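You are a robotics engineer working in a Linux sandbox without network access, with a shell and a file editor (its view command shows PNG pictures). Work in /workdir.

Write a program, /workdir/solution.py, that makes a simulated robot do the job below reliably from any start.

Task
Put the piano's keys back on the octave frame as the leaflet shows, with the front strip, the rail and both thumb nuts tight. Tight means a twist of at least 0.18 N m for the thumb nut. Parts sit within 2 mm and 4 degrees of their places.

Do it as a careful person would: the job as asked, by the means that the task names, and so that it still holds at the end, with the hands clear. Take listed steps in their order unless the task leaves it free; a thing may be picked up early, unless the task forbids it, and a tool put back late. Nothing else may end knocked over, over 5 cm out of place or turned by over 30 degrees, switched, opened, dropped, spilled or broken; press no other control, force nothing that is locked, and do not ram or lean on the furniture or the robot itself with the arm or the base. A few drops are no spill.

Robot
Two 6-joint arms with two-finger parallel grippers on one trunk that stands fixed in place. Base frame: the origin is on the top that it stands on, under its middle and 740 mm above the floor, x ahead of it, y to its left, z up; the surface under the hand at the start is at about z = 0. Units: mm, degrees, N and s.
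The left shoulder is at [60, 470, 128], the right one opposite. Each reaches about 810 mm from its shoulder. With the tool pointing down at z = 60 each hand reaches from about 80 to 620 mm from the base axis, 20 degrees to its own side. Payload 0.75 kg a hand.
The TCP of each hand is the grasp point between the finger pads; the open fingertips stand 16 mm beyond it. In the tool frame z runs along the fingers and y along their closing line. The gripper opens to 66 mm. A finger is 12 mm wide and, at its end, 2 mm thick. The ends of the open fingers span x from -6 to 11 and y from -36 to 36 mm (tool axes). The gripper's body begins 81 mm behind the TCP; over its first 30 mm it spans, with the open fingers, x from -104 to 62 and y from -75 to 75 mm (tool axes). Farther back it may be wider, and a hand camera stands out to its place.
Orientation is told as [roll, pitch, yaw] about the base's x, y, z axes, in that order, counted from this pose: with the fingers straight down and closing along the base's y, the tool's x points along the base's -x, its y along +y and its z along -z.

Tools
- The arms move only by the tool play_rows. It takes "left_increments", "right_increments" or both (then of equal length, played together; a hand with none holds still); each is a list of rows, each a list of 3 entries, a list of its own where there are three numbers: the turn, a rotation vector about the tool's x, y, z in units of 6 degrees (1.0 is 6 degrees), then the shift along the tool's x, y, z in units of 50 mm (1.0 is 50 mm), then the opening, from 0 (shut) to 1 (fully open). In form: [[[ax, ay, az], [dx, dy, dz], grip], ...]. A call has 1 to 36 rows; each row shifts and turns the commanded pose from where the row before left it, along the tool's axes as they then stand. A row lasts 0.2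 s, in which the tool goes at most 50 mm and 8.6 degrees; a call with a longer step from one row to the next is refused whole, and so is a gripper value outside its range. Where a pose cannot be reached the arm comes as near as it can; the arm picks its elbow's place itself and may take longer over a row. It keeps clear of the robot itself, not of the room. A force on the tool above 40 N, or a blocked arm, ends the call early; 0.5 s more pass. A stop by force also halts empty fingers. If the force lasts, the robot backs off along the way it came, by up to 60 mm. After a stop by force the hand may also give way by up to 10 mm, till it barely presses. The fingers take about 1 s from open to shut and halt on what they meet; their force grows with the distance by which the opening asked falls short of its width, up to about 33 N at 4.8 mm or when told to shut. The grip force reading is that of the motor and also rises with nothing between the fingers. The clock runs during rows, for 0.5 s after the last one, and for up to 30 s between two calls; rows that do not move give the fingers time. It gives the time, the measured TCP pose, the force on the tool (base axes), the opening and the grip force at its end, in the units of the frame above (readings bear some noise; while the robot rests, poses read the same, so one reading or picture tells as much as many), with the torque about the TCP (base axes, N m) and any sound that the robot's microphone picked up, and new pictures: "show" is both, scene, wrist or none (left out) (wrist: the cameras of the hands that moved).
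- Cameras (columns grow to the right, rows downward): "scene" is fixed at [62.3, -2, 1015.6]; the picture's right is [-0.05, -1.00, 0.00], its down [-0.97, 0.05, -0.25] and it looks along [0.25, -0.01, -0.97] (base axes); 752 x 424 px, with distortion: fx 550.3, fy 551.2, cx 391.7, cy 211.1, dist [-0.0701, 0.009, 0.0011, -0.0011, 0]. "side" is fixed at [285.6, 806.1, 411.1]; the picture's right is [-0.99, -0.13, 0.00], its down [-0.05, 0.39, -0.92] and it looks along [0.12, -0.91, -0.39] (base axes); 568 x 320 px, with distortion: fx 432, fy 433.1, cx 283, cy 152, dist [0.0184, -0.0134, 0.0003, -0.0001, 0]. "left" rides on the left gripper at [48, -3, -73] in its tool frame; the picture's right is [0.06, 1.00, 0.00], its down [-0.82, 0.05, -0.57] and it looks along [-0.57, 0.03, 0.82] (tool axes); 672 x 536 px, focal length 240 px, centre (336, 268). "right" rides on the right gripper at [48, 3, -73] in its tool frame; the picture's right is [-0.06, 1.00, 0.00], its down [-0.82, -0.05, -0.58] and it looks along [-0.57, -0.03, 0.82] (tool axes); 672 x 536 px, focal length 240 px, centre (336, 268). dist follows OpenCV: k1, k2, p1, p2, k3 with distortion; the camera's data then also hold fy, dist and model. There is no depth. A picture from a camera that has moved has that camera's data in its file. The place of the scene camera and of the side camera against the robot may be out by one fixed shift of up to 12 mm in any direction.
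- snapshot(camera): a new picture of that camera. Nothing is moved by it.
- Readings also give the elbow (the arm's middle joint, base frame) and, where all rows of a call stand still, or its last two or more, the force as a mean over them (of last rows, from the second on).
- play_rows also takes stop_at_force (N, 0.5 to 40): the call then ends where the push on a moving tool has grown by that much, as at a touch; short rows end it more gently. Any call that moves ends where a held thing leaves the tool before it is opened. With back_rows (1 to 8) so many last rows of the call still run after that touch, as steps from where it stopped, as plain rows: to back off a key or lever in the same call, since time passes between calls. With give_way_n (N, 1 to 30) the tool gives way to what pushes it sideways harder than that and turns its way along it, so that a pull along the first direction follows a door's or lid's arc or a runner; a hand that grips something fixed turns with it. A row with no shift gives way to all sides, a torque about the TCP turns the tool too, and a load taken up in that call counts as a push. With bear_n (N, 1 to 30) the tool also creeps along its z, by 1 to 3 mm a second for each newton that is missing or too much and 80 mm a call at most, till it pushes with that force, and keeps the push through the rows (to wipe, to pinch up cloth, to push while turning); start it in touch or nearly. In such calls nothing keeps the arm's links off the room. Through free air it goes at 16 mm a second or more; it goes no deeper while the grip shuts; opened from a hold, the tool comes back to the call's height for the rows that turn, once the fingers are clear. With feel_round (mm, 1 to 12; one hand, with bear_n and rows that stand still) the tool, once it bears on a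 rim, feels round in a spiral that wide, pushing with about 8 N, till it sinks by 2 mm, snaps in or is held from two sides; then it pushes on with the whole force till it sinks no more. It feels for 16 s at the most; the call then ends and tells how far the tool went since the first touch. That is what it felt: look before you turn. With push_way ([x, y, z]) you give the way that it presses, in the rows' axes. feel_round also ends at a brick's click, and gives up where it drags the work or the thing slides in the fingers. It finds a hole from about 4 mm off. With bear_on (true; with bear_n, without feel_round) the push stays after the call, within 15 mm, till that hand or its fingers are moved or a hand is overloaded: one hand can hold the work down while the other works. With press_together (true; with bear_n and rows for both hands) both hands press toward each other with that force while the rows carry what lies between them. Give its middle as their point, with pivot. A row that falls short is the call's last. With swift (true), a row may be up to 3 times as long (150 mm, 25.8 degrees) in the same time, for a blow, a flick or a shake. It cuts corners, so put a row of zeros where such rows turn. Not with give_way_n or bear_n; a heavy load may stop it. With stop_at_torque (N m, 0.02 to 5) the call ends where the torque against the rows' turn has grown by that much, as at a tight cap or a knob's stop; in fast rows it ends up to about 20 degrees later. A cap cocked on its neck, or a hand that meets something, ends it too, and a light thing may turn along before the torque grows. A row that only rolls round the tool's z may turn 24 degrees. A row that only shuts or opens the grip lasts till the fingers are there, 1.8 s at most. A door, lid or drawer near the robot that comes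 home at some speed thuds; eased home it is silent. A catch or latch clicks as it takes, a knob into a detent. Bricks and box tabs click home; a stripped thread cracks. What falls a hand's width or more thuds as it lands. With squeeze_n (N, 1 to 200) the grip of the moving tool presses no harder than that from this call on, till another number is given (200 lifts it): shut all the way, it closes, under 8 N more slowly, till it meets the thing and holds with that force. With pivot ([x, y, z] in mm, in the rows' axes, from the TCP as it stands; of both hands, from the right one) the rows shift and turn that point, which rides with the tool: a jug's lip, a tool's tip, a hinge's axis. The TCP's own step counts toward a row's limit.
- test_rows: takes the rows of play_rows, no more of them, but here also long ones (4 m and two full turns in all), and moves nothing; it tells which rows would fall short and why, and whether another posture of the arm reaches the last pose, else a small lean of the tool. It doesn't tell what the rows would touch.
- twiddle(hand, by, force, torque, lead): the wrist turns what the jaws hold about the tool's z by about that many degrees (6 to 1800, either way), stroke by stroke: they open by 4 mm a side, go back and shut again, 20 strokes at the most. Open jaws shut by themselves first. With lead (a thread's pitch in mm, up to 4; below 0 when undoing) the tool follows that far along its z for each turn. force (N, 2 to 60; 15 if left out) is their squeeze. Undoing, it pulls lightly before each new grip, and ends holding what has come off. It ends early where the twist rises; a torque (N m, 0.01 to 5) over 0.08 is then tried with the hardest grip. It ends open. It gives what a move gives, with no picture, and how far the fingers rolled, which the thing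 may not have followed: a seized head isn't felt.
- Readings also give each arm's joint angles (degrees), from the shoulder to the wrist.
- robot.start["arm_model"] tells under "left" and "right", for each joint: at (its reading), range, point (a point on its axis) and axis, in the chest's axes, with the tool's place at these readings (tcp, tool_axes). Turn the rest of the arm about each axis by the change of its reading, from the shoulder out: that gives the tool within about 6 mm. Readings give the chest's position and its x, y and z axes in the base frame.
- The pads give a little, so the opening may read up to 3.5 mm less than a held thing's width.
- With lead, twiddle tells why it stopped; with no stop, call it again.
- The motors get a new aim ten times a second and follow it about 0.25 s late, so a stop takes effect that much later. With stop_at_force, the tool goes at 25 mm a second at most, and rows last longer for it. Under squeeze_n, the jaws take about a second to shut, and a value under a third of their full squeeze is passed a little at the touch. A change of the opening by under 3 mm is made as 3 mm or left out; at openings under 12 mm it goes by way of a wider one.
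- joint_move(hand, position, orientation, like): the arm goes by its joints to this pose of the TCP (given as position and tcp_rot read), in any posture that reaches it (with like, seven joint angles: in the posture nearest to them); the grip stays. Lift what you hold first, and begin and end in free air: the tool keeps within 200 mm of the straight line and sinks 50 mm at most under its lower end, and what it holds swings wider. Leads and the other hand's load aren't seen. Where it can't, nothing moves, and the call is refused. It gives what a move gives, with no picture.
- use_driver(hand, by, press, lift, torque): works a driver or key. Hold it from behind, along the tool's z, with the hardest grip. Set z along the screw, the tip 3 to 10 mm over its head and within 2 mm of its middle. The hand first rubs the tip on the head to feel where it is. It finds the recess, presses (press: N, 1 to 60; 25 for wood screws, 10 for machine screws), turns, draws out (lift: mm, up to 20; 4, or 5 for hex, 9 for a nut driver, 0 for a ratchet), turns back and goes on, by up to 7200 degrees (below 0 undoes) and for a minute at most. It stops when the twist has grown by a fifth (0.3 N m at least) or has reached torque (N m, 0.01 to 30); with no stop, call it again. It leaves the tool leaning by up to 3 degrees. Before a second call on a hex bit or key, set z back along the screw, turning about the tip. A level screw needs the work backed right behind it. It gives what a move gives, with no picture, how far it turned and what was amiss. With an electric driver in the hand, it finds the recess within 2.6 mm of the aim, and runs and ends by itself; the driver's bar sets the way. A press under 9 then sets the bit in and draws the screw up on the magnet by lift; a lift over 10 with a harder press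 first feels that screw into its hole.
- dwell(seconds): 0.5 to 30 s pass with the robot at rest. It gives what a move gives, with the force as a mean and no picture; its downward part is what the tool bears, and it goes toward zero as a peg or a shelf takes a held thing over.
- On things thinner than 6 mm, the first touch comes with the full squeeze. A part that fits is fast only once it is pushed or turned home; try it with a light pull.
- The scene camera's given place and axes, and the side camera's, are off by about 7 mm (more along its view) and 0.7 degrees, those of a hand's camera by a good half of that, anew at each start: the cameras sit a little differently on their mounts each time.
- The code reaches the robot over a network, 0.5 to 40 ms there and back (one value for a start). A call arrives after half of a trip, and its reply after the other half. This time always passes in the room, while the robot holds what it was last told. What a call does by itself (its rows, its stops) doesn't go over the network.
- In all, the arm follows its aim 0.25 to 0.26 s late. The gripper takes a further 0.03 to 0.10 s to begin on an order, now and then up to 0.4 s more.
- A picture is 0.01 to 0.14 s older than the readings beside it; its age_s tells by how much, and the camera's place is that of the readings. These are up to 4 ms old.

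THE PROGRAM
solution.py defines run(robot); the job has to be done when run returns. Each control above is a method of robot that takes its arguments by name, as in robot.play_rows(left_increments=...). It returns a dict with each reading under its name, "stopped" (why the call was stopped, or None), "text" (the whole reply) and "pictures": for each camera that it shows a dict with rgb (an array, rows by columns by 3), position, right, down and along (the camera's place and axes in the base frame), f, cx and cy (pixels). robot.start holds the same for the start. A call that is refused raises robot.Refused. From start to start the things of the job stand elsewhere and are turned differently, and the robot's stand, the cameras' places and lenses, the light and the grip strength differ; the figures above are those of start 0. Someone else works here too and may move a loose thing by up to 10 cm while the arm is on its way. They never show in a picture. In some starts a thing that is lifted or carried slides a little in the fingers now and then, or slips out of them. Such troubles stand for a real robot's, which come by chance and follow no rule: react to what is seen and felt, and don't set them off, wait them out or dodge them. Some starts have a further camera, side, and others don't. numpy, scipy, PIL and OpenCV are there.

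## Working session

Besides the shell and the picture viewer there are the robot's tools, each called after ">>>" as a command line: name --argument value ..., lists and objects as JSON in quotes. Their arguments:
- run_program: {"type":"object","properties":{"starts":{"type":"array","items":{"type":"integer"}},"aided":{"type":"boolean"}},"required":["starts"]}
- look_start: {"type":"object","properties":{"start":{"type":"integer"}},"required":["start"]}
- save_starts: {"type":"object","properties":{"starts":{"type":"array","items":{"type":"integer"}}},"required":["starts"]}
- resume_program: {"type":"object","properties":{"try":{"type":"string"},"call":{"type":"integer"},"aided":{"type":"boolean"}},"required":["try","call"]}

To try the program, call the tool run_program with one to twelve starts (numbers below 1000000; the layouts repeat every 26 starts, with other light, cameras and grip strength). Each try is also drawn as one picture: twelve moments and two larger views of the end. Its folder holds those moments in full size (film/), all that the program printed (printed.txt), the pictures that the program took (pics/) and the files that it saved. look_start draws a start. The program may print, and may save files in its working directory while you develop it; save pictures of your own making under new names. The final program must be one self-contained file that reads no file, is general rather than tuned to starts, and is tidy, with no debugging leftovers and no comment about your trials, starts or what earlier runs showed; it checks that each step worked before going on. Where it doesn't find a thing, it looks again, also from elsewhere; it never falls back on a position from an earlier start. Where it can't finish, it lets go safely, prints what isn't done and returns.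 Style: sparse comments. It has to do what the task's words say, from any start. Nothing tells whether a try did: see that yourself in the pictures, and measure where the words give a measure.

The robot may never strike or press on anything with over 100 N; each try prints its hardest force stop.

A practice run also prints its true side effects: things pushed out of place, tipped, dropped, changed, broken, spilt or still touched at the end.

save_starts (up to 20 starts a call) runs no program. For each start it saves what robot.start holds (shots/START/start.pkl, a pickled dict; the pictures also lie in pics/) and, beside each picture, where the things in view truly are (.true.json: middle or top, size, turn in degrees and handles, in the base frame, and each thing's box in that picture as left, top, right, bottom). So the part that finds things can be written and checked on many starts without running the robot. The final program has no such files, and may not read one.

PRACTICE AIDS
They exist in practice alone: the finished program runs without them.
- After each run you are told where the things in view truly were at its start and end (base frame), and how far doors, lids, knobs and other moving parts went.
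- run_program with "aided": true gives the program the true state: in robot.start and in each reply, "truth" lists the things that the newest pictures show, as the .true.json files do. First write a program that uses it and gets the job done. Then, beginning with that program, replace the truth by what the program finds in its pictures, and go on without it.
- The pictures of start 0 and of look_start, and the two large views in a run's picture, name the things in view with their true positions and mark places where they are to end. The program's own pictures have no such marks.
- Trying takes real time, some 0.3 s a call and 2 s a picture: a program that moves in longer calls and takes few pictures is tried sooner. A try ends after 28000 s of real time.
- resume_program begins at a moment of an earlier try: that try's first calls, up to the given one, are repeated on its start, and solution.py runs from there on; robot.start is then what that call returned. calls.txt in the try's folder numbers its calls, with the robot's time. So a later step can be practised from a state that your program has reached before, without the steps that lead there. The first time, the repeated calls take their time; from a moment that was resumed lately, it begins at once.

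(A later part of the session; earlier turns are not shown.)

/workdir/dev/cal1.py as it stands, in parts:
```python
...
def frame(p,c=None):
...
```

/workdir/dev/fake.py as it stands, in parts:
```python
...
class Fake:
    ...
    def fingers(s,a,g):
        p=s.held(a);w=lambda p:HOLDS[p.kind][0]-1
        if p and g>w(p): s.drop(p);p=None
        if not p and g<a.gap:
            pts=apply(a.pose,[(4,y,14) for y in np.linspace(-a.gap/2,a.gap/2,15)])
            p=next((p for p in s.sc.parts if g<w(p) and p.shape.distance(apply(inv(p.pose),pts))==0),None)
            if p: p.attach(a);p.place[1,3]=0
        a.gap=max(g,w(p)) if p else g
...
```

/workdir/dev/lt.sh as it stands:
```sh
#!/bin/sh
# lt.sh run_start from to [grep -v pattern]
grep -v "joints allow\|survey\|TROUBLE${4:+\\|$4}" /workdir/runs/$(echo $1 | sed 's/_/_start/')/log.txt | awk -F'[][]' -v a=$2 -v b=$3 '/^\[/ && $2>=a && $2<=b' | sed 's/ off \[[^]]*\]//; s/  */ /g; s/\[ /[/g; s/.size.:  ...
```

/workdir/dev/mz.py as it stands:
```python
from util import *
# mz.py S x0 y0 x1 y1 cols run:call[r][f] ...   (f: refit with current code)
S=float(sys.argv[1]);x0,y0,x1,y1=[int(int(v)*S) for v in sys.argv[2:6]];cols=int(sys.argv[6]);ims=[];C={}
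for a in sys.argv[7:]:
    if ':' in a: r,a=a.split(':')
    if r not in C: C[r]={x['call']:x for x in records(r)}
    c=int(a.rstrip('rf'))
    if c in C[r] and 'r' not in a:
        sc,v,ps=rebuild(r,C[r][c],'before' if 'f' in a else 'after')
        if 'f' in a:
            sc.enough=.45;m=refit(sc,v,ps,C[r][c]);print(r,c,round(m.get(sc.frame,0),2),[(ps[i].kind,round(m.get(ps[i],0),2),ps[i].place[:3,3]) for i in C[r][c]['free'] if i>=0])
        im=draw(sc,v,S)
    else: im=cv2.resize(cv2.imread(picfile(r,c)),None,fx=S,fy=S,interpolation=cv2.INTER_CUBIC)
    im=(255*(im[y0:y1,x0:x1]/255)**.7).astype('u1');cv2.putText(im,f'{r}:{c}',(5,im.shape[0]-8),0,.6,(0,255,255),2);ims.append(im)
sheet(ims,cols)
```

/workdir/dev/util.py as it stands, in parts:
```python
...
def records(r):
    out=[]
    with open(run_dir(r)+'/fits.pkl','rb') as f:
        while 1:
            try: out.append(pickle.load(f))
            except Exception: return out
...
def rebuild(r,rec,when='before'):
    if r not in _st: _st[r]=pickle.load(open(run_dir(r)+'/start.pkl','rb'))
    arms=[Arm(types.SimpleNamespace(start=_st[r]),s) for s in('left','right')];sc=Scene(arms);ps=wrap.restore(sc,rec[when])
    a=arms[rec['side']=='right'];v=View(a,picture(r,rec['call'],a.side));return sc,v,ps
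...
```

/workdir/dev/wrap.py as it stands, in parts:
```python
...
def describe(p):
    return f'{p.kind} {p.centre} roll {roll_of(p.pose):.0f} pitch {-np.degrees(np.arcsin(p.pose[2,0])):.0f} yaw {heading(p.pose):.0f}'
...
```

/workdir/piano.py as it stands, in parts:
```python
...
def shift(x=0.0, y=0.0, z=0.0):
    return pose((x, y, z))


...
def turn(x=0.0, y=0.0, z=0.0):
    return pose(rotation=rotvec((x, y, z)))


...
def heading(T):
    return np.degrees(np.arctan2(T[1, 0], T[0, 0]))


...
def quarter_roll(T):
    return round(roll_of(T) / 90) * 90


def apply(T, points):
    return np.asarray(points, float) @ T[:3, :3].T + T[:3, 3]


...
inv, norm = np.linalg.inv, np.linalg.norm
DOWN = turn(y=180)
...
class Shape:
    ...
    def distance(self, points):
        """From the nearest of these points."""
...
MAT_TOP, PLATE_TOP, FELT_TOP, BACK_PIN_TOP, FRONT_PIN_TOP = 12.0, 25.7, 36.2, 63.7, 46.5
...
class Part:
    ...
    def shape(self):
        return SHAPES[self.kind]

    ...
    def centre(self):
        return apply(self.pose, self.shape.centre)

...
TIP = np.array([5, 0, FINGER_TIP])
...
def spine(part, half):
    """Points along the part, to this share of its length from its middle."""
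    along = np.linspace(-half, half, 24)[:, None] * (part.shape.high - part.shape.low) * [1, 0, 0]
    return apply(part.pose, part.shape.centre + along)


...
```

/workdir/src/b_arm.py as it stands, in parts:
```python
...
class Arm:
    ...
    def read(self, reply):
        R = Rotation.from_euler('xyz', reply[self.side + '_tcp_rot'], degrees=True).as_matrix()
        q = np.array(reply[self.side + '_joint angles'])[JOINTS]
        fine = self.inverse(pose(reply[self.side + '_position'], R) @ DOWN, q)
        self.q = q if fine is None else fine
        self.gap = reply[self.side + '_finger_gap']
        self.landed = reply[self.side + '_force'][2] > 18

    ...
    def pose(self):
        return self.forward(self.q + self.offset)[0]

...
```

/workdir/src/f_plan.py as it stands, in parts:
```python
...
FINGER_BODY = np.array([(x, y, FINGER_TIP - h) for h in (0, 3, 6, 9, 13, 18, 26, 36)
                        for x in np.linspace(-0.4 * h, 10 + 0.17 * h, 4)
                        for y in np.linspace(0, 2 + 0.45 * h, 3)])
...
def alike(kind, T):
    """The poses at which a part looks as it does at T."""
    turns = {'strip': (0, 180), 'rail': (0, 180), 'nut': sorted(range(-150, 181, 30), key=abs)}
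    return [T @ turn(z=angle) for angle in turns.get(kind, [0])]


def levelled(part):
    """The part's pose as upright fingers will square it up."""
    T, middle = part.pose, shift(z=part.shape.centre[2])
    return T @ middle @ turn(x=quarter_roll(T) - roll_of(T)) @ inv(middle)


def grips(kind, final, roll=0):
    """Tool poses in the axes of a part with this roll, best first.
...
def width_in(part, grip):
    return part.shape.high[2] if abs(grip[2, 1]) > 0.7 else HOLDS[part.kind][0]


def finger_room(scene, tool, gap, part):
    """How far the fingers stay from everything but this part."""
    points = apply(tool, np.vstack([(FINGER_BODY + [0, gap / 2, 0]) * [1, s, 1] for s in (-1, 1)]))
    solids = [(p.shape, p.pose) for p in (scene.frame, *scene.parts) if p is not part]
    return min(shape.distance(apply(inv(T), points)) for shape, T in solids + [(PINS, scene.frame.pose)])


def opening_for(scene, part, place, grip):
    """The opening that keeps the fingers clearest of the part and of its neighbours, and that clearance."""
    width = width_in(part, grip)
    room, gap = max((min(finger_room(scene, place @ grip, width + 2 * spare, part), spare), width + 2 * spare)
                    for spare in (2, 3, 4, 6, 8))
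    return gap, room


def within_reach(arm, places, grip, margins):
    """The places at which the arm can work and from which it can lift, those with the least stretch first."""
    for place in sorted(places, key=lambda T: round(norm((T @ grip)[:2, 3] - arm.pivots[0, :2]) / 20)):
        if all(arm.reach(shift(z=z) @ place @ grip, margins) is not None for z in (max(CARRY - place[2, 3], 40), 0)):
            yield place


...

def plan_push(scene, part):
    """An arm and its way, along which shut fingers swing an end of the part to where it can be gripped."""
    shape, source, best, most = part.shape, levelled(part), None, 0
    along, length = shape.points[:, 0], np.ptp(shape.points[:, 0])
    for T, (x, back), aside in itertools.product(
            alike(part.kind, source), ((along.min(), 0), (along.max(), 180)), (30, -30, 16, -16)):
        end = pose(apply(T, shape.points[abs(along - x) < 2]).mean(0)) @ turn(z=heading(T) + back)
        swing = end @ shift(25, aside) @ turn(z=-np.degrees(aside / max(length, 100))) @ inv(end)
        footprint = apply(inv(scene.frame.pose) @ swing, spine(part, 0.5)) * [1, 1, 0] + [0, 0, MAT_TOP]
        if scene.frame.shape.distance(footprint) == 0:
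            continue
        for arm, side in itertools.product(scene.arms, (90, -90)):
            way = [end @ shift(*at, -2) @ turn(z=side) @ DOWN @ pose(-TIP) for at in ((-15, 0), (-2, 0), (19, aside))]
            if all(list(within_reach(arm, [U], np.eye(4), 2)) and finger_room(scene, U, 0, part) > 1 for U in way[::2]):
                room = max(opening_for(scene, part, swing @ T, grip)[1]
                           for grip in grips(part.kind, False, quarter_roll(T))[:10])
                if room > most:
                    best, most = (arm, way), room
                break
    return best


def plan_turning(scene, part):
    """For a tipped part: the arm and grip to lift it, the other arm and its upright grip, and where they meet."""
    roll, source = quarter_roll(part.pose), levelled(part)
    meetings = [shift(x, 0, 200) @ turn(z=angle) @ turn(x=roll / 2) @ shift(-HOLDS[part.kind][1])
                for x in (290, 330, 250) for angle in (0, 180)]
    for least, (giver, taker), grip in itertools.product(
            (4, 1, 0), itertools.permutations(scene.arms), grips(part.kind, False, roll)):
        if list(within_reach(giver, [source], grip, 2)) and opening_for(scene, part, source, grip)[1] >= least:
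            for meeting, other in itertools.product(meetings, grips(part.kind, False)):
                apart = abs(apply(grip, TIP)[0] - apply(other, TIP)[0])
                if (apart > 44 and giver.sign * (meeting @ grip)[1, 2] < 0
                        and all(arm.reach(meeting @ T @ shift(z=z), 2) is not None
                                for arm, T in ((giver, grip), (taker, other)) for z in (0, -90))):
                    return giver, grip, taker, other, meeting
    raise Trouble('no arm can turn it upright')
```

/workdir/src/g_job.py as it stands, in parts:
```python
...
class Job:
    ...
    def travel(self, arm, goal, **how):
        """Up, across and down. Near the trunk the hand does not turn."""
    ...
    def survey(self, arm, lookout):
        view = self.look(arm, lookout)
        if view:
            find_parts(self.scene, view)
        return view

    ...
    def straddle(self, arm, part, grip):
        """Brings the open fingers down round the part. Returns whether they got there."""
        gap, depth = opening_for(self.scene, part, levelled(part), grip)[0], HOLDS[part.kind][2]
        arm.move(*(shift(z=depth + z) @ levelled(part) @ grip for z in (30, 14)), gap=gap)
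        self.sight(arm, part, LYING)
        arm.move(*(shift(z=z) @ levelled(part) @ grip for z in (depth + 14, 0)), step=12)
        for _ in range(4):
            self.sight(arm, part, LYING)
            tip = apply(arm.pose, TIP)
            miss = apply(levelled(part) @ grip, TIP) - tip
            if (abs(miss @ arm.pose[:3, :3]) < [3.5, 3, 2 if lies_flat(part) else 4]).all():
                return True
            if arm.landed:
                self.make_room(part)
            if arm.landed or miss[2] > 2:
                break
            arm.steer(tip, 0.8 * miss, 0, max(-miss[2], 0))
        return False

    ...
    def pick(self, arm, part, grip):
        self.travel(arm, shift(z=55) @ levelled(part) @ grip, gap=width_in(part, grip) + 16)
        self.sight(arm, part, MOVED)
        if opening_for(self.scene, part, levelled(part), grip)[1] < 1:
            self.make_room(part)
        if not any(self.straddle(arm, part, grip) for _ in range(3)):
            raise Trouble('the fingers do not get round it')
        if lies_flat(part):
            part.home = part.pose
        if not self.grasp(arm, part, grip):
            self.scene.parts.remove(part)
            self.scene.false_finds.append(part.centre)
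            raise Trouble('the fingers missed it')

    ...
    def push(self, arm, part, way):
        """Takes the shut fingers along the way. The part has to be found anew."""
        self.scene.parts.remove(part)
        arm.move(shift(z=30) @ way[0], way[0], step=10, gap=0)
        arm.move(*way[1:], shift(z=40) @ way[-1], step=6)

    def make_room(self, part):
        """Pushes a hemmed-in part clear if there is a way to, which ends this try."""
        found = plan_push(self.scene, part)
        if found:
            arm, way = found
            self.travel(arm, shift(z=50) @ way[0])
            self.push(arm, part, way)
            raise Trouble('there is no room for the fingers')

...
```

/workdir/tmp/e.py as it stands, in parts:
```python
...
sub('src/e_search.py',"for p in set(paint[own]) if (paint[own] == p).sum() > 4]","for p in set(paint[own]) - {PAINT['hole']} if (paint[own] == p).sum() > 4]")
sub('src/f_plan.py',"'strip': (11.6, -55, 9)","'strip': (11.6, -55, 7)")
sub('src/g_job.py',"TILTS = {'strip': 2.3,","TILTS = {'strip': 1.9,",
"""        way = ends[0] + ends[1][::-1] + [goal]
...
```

View /workdir/tmp/a.jpg

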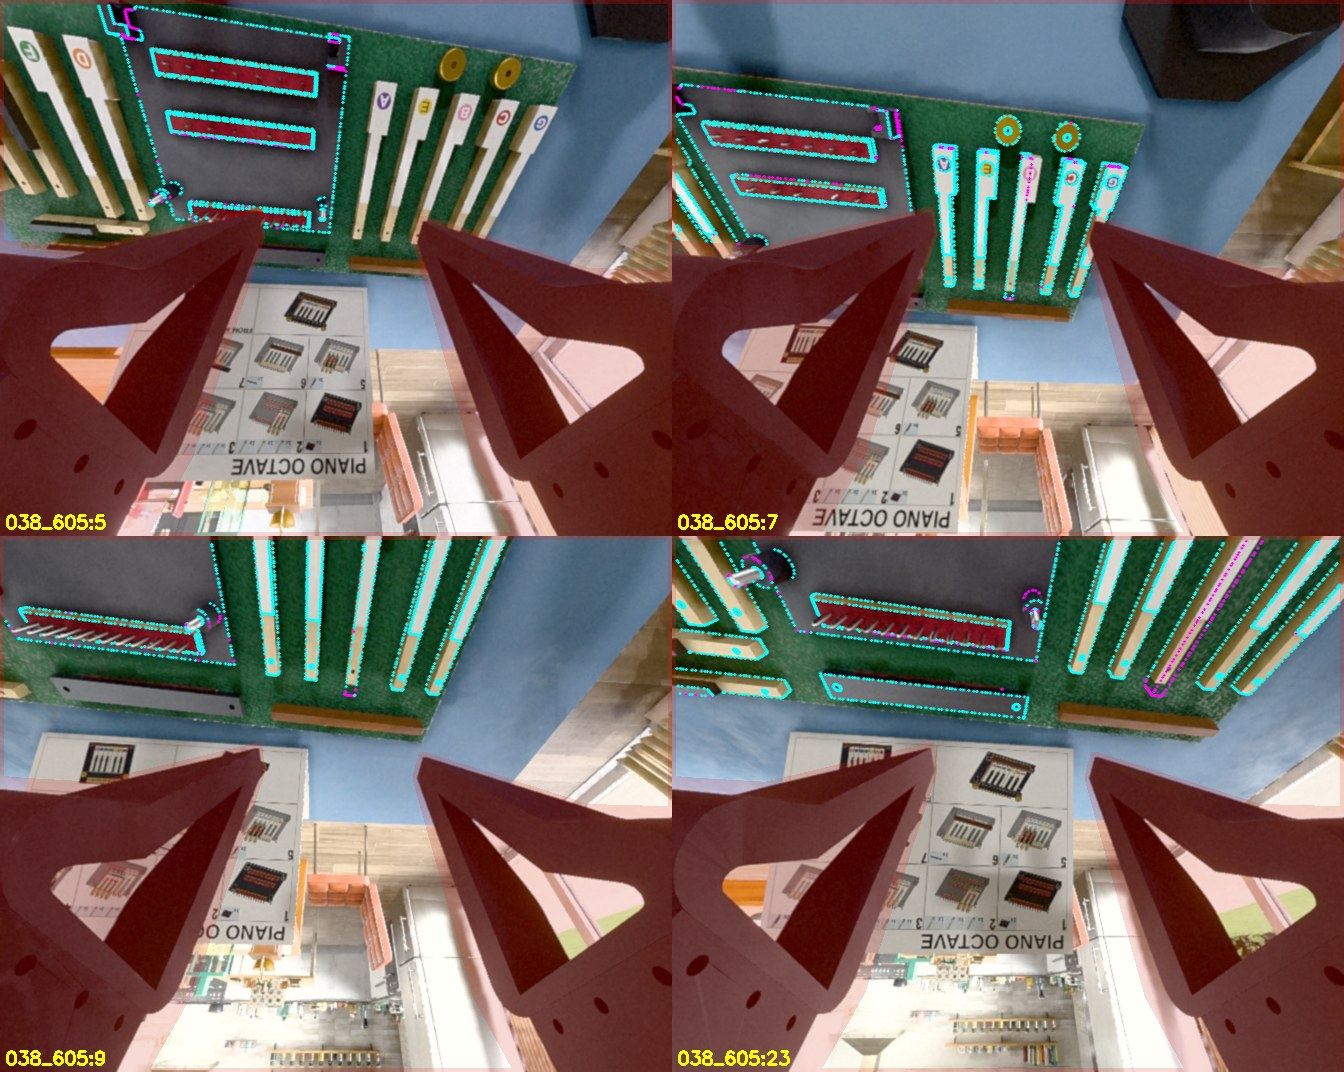

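```bash
cd /workdir && export OMP_NUM_THREADS=1; cat runs/038_start601/printed.txt; sh dev/lt.sh 038_601 150 215; cat runs/038_start613/printed.txt; sh dev/lt.sh 038_613 195 275
```

```text
|C pL<28:D5>sEUpOds.|D p<101:it is not where it was>sEpd<118:D7>spd.|E pL<172:D7>sEUpMMMM<195:the fingers do not get round it>UpMMMM<209:the fingers do not get round it>UpMMMM<223:the fingers do not get round it>UpMMMM<237:the fingers do not get round it>UpMMMM<251:the fingers do not get round it>UpMMMM<265:the fingers do not get round it>UpMMMM<279:the fingers do not get round it>UpMMMM<293:the fingers do not get round it>UpMMMM<307:the fingers do not get round it>UpMMMM<321:the fingers do not get round it>UpMMMM<335:the fingers do not get round it>UpMMMM<349:the fingers do not get round it>UpMMMM<363:the fingers do not get round it>UpMMMM<377:the fingers do not get round it>UpMMMM<391:the fingers do not get round it><391:the fingers do not get round it>STOP calls 392 t 687 real 1447
[151] fit l fr 0.99 D 1.00 hand [-94 -0.1 7.3] [0 0.3 0] [308.3 71.6 84.7]
[151] D [25.3 25 25.1] [0.1 -0.5 0.1 -0.7] [-0.3 1.6 -0.3] 0 
[153] fit l fr 0.99 D 1.00 hand [-94 -0.1 7.3] [0 0.2 0] [308 72 80.8]
[153] D [21.4 21 21.1] [-0.2 -0.1 -0.2 -0.3] [-0.1 1.8 -0.6] 0 
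[155] fit l fr 0.96 D 0.99 hand [-94 -0.1 7.3] [0 0.2 -0] [308.1 71.8 76.3]
[155] D [16.9 16.6 16.6] [-0.2 -0.2 -0.2 -0.4] [-0.2 2.2 0.3] 0 
[157] fit l fr 0.91 D 0.98 hand [-94 -0.1 7.3] [0 0.2 -0] [308 72.9 66.9]
[157] D [7.4 7.4 7.4] [-0.3 0.7 -0.3 0.9] [-0 1.3 1.4] 0 
[160] check left D t=336
[161] fit l fr 0.97 D 1.00 [308.7 72 104.5]
[161] D check 1 [[-0.2 0.2 0] [-0.2 0.3 0.4] [-0.2 0.3 0.3]] 
[161] install E t=336
[161] pick left E t=336
[163] fit l fr 0.55 E 1.00 [315.3 234.3 91.3]
[165] fit l fr 0.74 E 1.00 [317.4 234.4 62]
[167] fit l fr 0.00 E 1.00 [319.1 235 38.3]
[169] fit l fr 0.00 E 1.00 [319.3 234.7 35.8]
[170] lower left E (0, 0) t=347
[172] DROP 7 [312.6 99.4 119.9]
[175] fit l fr 0.98 [296.2 97.8 237.9]
[175] FALLEN E 1 -> E [321.8 165.5 22.7] r 90 p 0 y -3 21s
[175] m0.88 sh0.88 ex0.76 n1161 E [321.8 165.5 22.7] r 90 p 0 y -3
[175] m0.87 sh0.87 ex0.74 n1188 E [321.8 164.3 27.8] r 90 p 3 y -2
[175] m0.93 sh0.78 ex0.68 n1140 E [321.4 164.5 27.1] r 92 p -7 y 179
[177] fit l fr 0.97 [367.8 102 201]
[179] fit l fr 0.95 [325.4 230.1 203.9]
[181] fit l fr 0.97 [322.7 166.4 202.4]
[181] FALLEN E 3 -> E [321.7 165.4 23.1] r 90 p -0 y -3 26s
[181] m0.96 sh0.93 ex0.85 n4386 E [321.7 165.4 23.1] r 90 p -0 y -3
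[181] m0.96 sh0.93 ex0.85 n4385 E [321.7 165.4 23] r 90 p -0 y -3
[181] m0.95 sh0.93 ex0.85 n4385 E [321.7 165.4 23] r 90 p -0 y -3
[181] turn_upright E t=377
[181] pick left E t=377
[183] fit l fr 0.73 E 0.95 [293.9 165 92.4]
[183] make_room E t=399
[185] fit l fr 0.66 E 0.92 [292.9 165.7 61.9]
[187] fit l fr 0.72 E 0.98 [293.8 166 47.5]
[187] make_room E t=404
[189] fit l fr 0.64 E 0.93 [291.9 166.3 61]
[191] fit l fr 0.65 E 0.97 [293.2 164.6 47.3]
[191] make_room E t=409
[193] fit l fr 0.66 E 0.96 [291.4 166.5 61.8]
[195] fit l fr 0.68 E 0.97 [293.1 165 47.4]
[195] make_room E t=415
[195] turn_upright E t=415
[195] pick left E t=415
[197] fit l fr 0.70 E 0.94 [291.4 166 89.1]
[197] make_room E t=418
[199] fit l fr 0.65 E 0.94 [292.5 165.3 63]
[201] fit l fr 0.68 E 0.94 [294.5 164.6 47.1]
[201] make_room E t=424
[203] fit l fr 0.66 E 0.94 [291.9 165.6 61.3]
[205] fit l fr 0.67 E 0.93 [293.7 164.6 47.3]
[205] make_room E t=429
[207] fit l fr 0.66 E 0.91 [292.5 165.1 62.5]
[209] fit l fr 0.66 E 0.97 [293.4 165.4 47.4]
[209] make_room E t=434
[209] turn_upright E t=434
[209] pick left E t=434
[211] fit l fr 0.75 E 0.96 [291.2 165.2 90.2]
[211] make_room E t=438
[213] fit l fr 0.71 E 0.93 [293.4 165.4 63.7]
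[215] fit l fr 0.68 E 0.96 [293.1 165.4 47.3]
[215] make_room E t=443
|C pL<28:D9>spMP!sssspMMP!sssss.|D ssssspd<122:D6>ssssspdsssss.|E sEUp<210:D7>sEUp<226:the fingers missed it>sEUpMM<246:the left arm s hand): the force on>UpMMMM<260:the fingers do not get round it>UpMMMM<274:the fingers do not get round it>UpMMMM<288:the fingers do not get round it>UpMMMM<302:the fingers do not get round it>UpMMMM<316:the fingers do not get round it>UpMMMM<330:the fingers do not get round it>UpMMMM<344:the fingers do not get round it>UpMMMM<358:the fingers do not get round it>UpMMMM<372:the fingers do not get round it>UpMMMM<386:the fingers do not get round it>UpMMMM<400:the fingers do not get round it>UpMMMM<414:the fingers do not get round it>UpMMMM<428:the fingers do not get round it><428:the fingers do not get round it>STOP calls 429 t 873 real 1677
[195] fit l fr 0.96 [279.7 67.1 243.2]
[195] FALLEN E 1 -> E [295.9 254.9 24] r 91 p 0 y 16 13s
[195] m0.98 sh0.88 ex0.78 n1363 E [295.9 254.9 24] r 91 p 0 y 16
[195] m0.97 sh0.87 ex0.78 n1370 E [295.9 254.2 25.1] r 91 p 0 y 16
[195] m0.92 sh0.82 ex0.71 n1445 E [296.7 249 34.1] r 91 p -5 y 13
[197] fit l fr 0.96 [337.9 189.8 203.8]
[199] fit l fr 0.77 [296.1 321.4 203.5]
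[201] fit l fr 0.98 [294.8 253.5 203.4]
[201] FALLEN E 3 -> E [296.2 255.5 22.8] r 90 p -0 y 16 24s
[201] m0.99 sh0.95 ex0.87 n4430 E [296.2 255.5 22.8] r 90 p -0 y 16
[201] m0.99 sh0.95 ex0.87 n4429 E [296.2 255.5 22.8] r 90 p -0 y 16
[201] m0.99 sh0.95 ex0.87 n4427 E [296.2 255.5 22.7] r 90 p -0 y 16
[201] turn_upright E t=455
[201] pick left E t=455
[203] fit l fr 0.57 E 0.98 [271.6 248.3 89.9]
[205] fit l fr 0.61 E 0.98 [270.6 247.4 62.7]
[207] fit l fr 0.00 E 0.95 [269.2 248 36.4]
[210] DROP 7 [270.9 112.2 173.7]
[213] fit l fr 0.94 [252.7 111.4 241.3]
[213] FALLEN E 1 -> E [298 151.7 33.9] r 136 p 3 y -0 25s
[213] m0.83 sh0.80 ex0.63 n1062 E [298 151.7 33.9] r 136 p 3 y -0
[213] m0.86 sh0.81 ex0.71 n845 E [298.6 152.5 19.7] r 135 p -3 y -0
[213] m0.85 sh0.83 ex0.72 n822 E [298.6 155.8 16.2] r -127 p -1 y -1
[215] fit l fr 0.94 [345.2 85.1 203]
[217] fit l fr 0.98 [303.7 214.8 198.7]
[219] fit l fr 0.97 [296.9 154.2 195.4]
[219] FALLEN E 3 -> E [299.6 151.9 35.8] r 123 p 6 y 0 24s
[219] m0.83 sh0.62 ex0.46 n5401 E [299.6 151.9 35.8] r 123 p 6 y 0
[219] m0.84 sh0.61 ex0.46 n5417 E [299.6 151.9 35.9] r 124 p 6 y 0
[219] m0.83 sh0.62 ex0.46 n5400 E [299.6 151.9 35.9] r 123 p 6 y 0
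[219] turn_upright E t=514
[219] pick left E t=514
[221] fit l fr 0.94 E 0.87 [273.5 152.7 106.7]
[223] fit l fr 0.84 E 0.86 [273.1 155.2 77.1]
[225] fit l fr 0.85 E 0.89 [273.1 154.3 51.1]
[229] fit l fr 0.95 [251.5 159.6 238.8]
[229] FALLEN E 1 -> E [296.8 153.2 26.2] r 89 p 1 y -0 18s
[229] m0.99 sh0.93 ex0.85 n810 E [296.8 153.2 26.2] r 89 p 1 y -0
[229] m0.97 sh0.90 ex0.80 n867 E [296.1 153.2 32.1] r 85 p 3 y -0
[229] m0.99 sh0.94 ex0.86 n792 E [297.4 153.3 21.7] r 90 p -1 y -0
[231] fit l fr 0.95 [342.6 87.6 204]
[233] fit l fr 0.97 [302.9 217.4 205.6]
[235] fit l fr 0.98 [295.3 153.5 199]
[235] FALLEN E 3 -> E [298 153.3 22.8] r 90 p -0 y -0 21s
[235] m0.97 sh0.91 ex0.83 n4231 E [298 153.3 22.8] r 90 p -0 y -0
[235] m0.97 sh0.91 ex0.83 n4233 E [298 153.3 22.8] r 90 p -0 y -0
[235] m0.97 sh0.91 ex0.83 n4232 E [298 153.3 22.8] r 90 p -0 y -0
[235] turn_upright E t=573
[235] pick left E t=573
[237] fit l fr 0.86 E 0.98 [270.4 151.7 90.1]
[237] make_room E t=596
[239] fit l fr 0.82 E 0.97 [270 153.5 62.4]
[241] fit l fr 0.82 E 0.88 [270.9 146.9 47.7]
[241] make_room E t=602
[243] fit l fr 0.80 E 0.95 [267.7 149.3 62.8]
[245] fit l fr 0.83 E 0.95 [272.1 144.3 46.7]
[246] !! stopped in row 3 (left hand): the force on the tool passed its limit at 40 N (the readings are from after the stop); the commanded pose is no
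[246] turn_upright E t=609
[246] pick left E t=609
[248] fit l fr 0.76 E 0.95 [266.6 157.4 80.7]
[248] make_room E t=612
[250] fit l fr 0.80 E 0.94 [270.5 152 60.8]
[252] fit l fr 0.82 E 0.84 [271.8 146.8 50.2]
[252] make_room E t=617
[254] fit l fr 0.77 E 0.90 [269.6 150 62.1]
[256] fit l fr 0.81 E 0.77 [271.2 149.1 49.7]
[256] make_room E t=622
[258] fit l fr 0.81 E 0.82 [268.5 149.3 61.3]
[260] fit l fr 0.82 E 0.75 [272 149.5 49.8]
[260] make_room E t=628
[260] turn_upright E t=628
[260] pick left E t=628
[262] fit l fr 0.89 E 0.80 [269 150 91.2]
[262] make_room E t=632
[264] fit l fr 0.76 E 0.79 [273 150.2 61.5]
[266] fit l fr 0.83 E 0.75 [269.9 149.4 49.7]
[266] make_room E t=637
[268] fit l fr 0.77 E 0.79 [269.7 149.3 61.8]
[270] fit l fr 0.81 E 0.65 [273.2 150.1 49.8]
[270] make_room E t=642
[272] fit l fr 0.76 E 0.81 [270 149.2 61.8]
[274] fit l fr 0.79 E 0.74 [271.4 149.1 49.7]
[274] make_room E t=648
[274] turn_upright E t=648
[274] pick left E t=648
```

```bash
cd /workdir && export OMP_NUM_THREADS=1; python dev/mz.py 1 0 0 672 400 2 038_601:181 038_601:187 038_613:235 038_613:241
```

```text
(no output)
```

View /workdir/tmp/a.jpg

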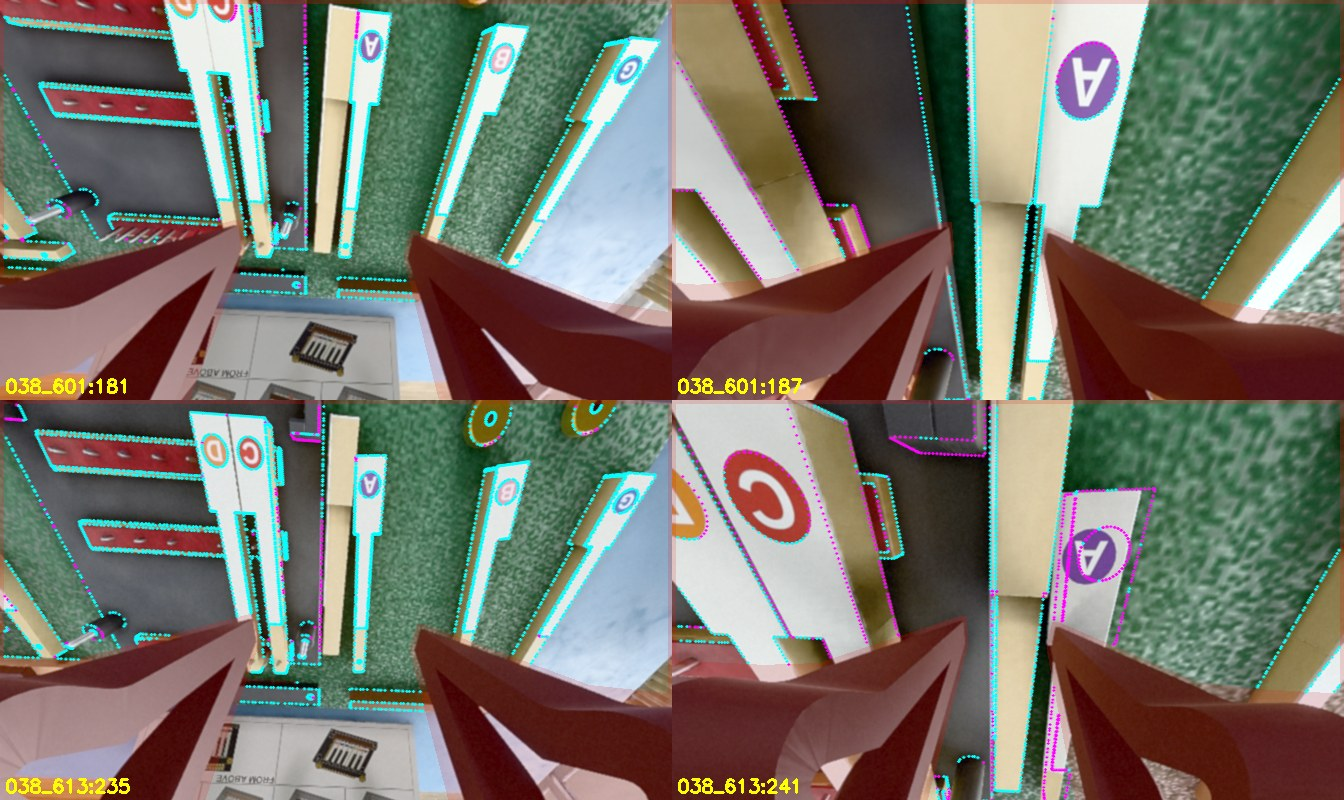

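```bash
cd /workdir && export OMP_NUM_THREADS=1; cp -r src tmp/src_0345; python - <<'P'
import re
f='src/f_plan.py';s=open(f).read()
s=s.replace('''def finger_room(scene, tool, gap, part):
    """How far the fingers stay from everything but this part."""
    points = apply(tool, np.vstack([(FINGER_BODY + [0, gap / 2, 0]) * [1, s, 1] for s in (-1, 1)]))''','''def finger_room(scene, tool, gap, part, sides=(-1, 1)):
    """How far the fingers stay from everything but this part."""
    points = apply(tool, np.vstack([(FINGER_BODY + [0, gap / 2, 0]) * [1, s, 1] for s in sides]))''')
a=s.index('def plan_push');b=s.index('def plan_turning')
s=s[:a]+'''def pushes(scene, part):
    """Arms and ways along which shut fingers swing an end of the part aside, and those swings."""
    along, length = part.shape.points[:, 0], np.ptp(part.shape.points[:, 0])
    for T, (x, back), aside in itertools.product(
            alike(part.kind, levelled(part))[:6], ((along.min(), 0), (along.max(), 180)), (30, -30, 16, -16)):
        end = pose(apply(T, part.shape.points[abs(along - x) < 2]).mean(0)) @ turn(z=heading(T) + back)
        swing = end @ shift(25, aside) @ turn(z=-np.degrees(aside / max(length, 100))) @ inv(end)
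        footprint = apply(inv(scene.frame.pose) @ swing, spine(part, 0.5)) * [1, 1, 0] + [0, 0, MAT_TOP]
        if scene.frame.shape.distance(footprint) == 0:
            continue
        for arm, side in itertools.product(scene.arms, (90, -90)):
            way = [end @ shift(*at, -2) @ turn(z=side) @ DOWN @ pose(-TIP) for at in ((-15, 0), (-2, 0), (19, aside))]
            if all(list(within_reach(arm, [U], np.eye(4), 2)) and finger_room(scene, U, 0, part) > 1 for U in way[::2]):
                yield arm, way, swing
                break


def freedom(scene, part):
    """The room beside the part at its best grip, summed over the fingers."""
    return max(sum(min(finger_room(scene, T @ grip, width_in(part, grip) + 8, part, [side]), 5) for side in (-1, 1))
               for T in alike(part.kind, levelled(part))[:6]
               for grip in grips(part.kind, False, quarter_roll(T))[:10])


def plan_push(scene, part, gain):
    """The push on the part or on a neighbour that frees the part best, if by this much: arm, thing and way."""
    best, most = None, freedom(scene, part) + gain
    near = [p for p in scene.parts if p.carrier is None and p is not part
            and p.shape.distance(apply(inv(p.pose), spine(part, 0.5))) < 28]
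    for thing in [part] + near:
        place = thing.place
        for arm, way, swing in list(pushes(scene, thing)):
            thing.place = swing @ place
            room = freedom(scene, part)
            if room > most:
                best, most = (arm, thing, way), room
        thing.place = place
    return best


'''+s[b:]
open(f,'w').write(s)
f='src/g_job.py';s=open(f).read()
s=s.replace('''            if arm.landed:
                self.make_room(part)''','''            if arm.landed:
                self.make_room(part, -np.inf)''')
s=s.replace('''[1] < 1:
            self.make_room(part)''','''[1] < 1:
            self.make_room(part, 1)''')
s=s.replace('''    def make_room(self, part):
        """Pushes a hemmed-in part clear if there is a way to, which ends this try."""
        found = plan_push(self.scene, part)
        if found:
            arm, way = found
            self.travel(arm, shift(z=50) @ way[0])
            self.push(arm, part, way)
''','''    def make_room(self, part, gain):
        """Parts a hemmed-in part from its neighbours if a push gains this much, which ends this try."""
        found = plan_push(self.scene, part, gain)
        if found:
            arm, thing, way = found
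            self.travel(arm, shift(z=50) @ way[0])
            self.push(arm, thing, way)
            self.survey(arm, (max(thing.centre[0], 180), arm.sign * thing.centre[1], 220, 0))
''')
open(f,'w').write(s)
P
./build.sh; cat dev/res578.py; cat > dev/t22.py <<'P'
from util import *
for a in sys.argv[1:]:
    r,c=a.split(':');rec=[x for x in records(r) if x['call']==int(c)][-1];sc,v,ps=rebuild(r,rec,'after')
    part=ps[list(rec['free'])[0]];print(a,wrap.describe(part))
    for step in range(3):
        t=time.time();print(' freedom',freedom(sc,part),max(opening_for(sc,part,levelled(part),g)[1] for g in grips(part.kind,False,quarter_roll(part.pose))))
        o=plan_push(sc,part,1)
        if not o: print('  none',plan_push(sc,part,-99) is not None);break
        arm,th,way=o;print('  push',th.kind,arm.side,[apply(w,TIP).round() for w in way],round(time.time()-t,1))
        th.place=next(s for a_,w,s in pushes(sc,th) if np.allclose(w[-1],way[-1]))@th.place
P
python dev/t22.py 038_601:183 038_613:237 038_613:262; grep -h "make_room" -B1 runs/038_start6{09,13,15}/log.txt | grep " fit " | cut -c1-40 | head -20
```

```text
import sys,os;sys.path.insert(0,'/workdir/dev')
from wrap import *
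def body(robot):
    job=resumed_fit(robot,'036_start578',36);Log.last=''
    job.install(*seats()[0][1:]);job.install(*seats()[4][1:]);job.go(job.busy,PARKED)
def run(robot): main(robot,body)
038_601:183 E [321.87 165.26  24.41] roll 90 pitch 1 yaw -3
 freedom 4.930950785046118 0.0
  push A left [array([208.00, 192.00,  21.00]), array([221.00, 192.00,  21.00]), array([243.00, 222.00,  21.00])] 0.6
 freedom 9.930950785046118 4
  none True
038_613:237 E [298.34 153.26  24.50] roll 90 pitch 1 yaw -0
 freedom 0.22001918788733482 0.0
  push A left [array([203.00, 174.00,  21.00]), array([216.00, 175.00,  21.00]), array([235.00, 207.00,  21.00])] 0.5
 freedom 5.0 0.0
  push E left [array([184.00, 153.00,  24.00]), array([197.00, 153.00,  24.00]), array([218.00, 169.00,  24.00])] 0.3
 freedom 10 4
  none True
038_613:262 E [298.93 149.73  24.42] roll 90 pitch 1 yaw 1
 freedom 2.9674837097100144 0.0
  push A left [array([203.00, 175.00,  21.00]), array([216.00, 176.00,  21.00]), array([235.00, 207.00,  21.00])] 0.5
 freedom 5.0 0.0
  push E left [array([184.00, 148.00,  24.00]), array([197.00, 148.00,  24.00]), array([218.00, 178.00,  24.00])] 0.3
 freedom 10 4
  none True
[247]  fit l fr 0.95 G 0.98 [270.3 120.6
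[607]  fit l fr 0.87 black 0.90 [135.6 -
[33]  fit l fr 0.95 C 1.00 [306.5 215.3 
[49]  fit l fr 0.93 C 1.00 [282.0 211.9 
[55]  fit l fr 0.67 C 1.00 [282.0 208.2 
[237]  fit l fr 0.86 E 0.98 [270.4 151.7
[241]  fit l fr 0.82 E 0.88 [270.9 146.9
[248]  fit l fr 0.76 E 0.95 [266.6 157.4
[252]  fit l fr 0.82 E 0.84 [271.8 146.8
[256]  fit l fr 0.81 E 0.77 [271.2 149.1
[260]  fit l fr 0.82 E 0.75 [272.0 149.5
[262]  fit l fr 0.89 E 0.80 [269.0 150.0
[266]  fit l fr 0.83 E 0.75 [269.9 149.4
[270]  fit l fr 0.81 E 0.65 [273.2 150.1
[274]  fit l fr 0.79 E 0.74 [271.4 149.1
[276]  fit l fr 0.89 E 0.80 [268.5 149.3
[280]  fit l fr 0.82 E 0.76 [271.6 149.5
[284]  fit l fr 0.82 E 0.75 [272.0 148.8
[288]  fit l fr 0.83 E 0.76 [272.0 149.7
[290]  fit l fr 0.89 E 0.80 [270.1 148.3
```

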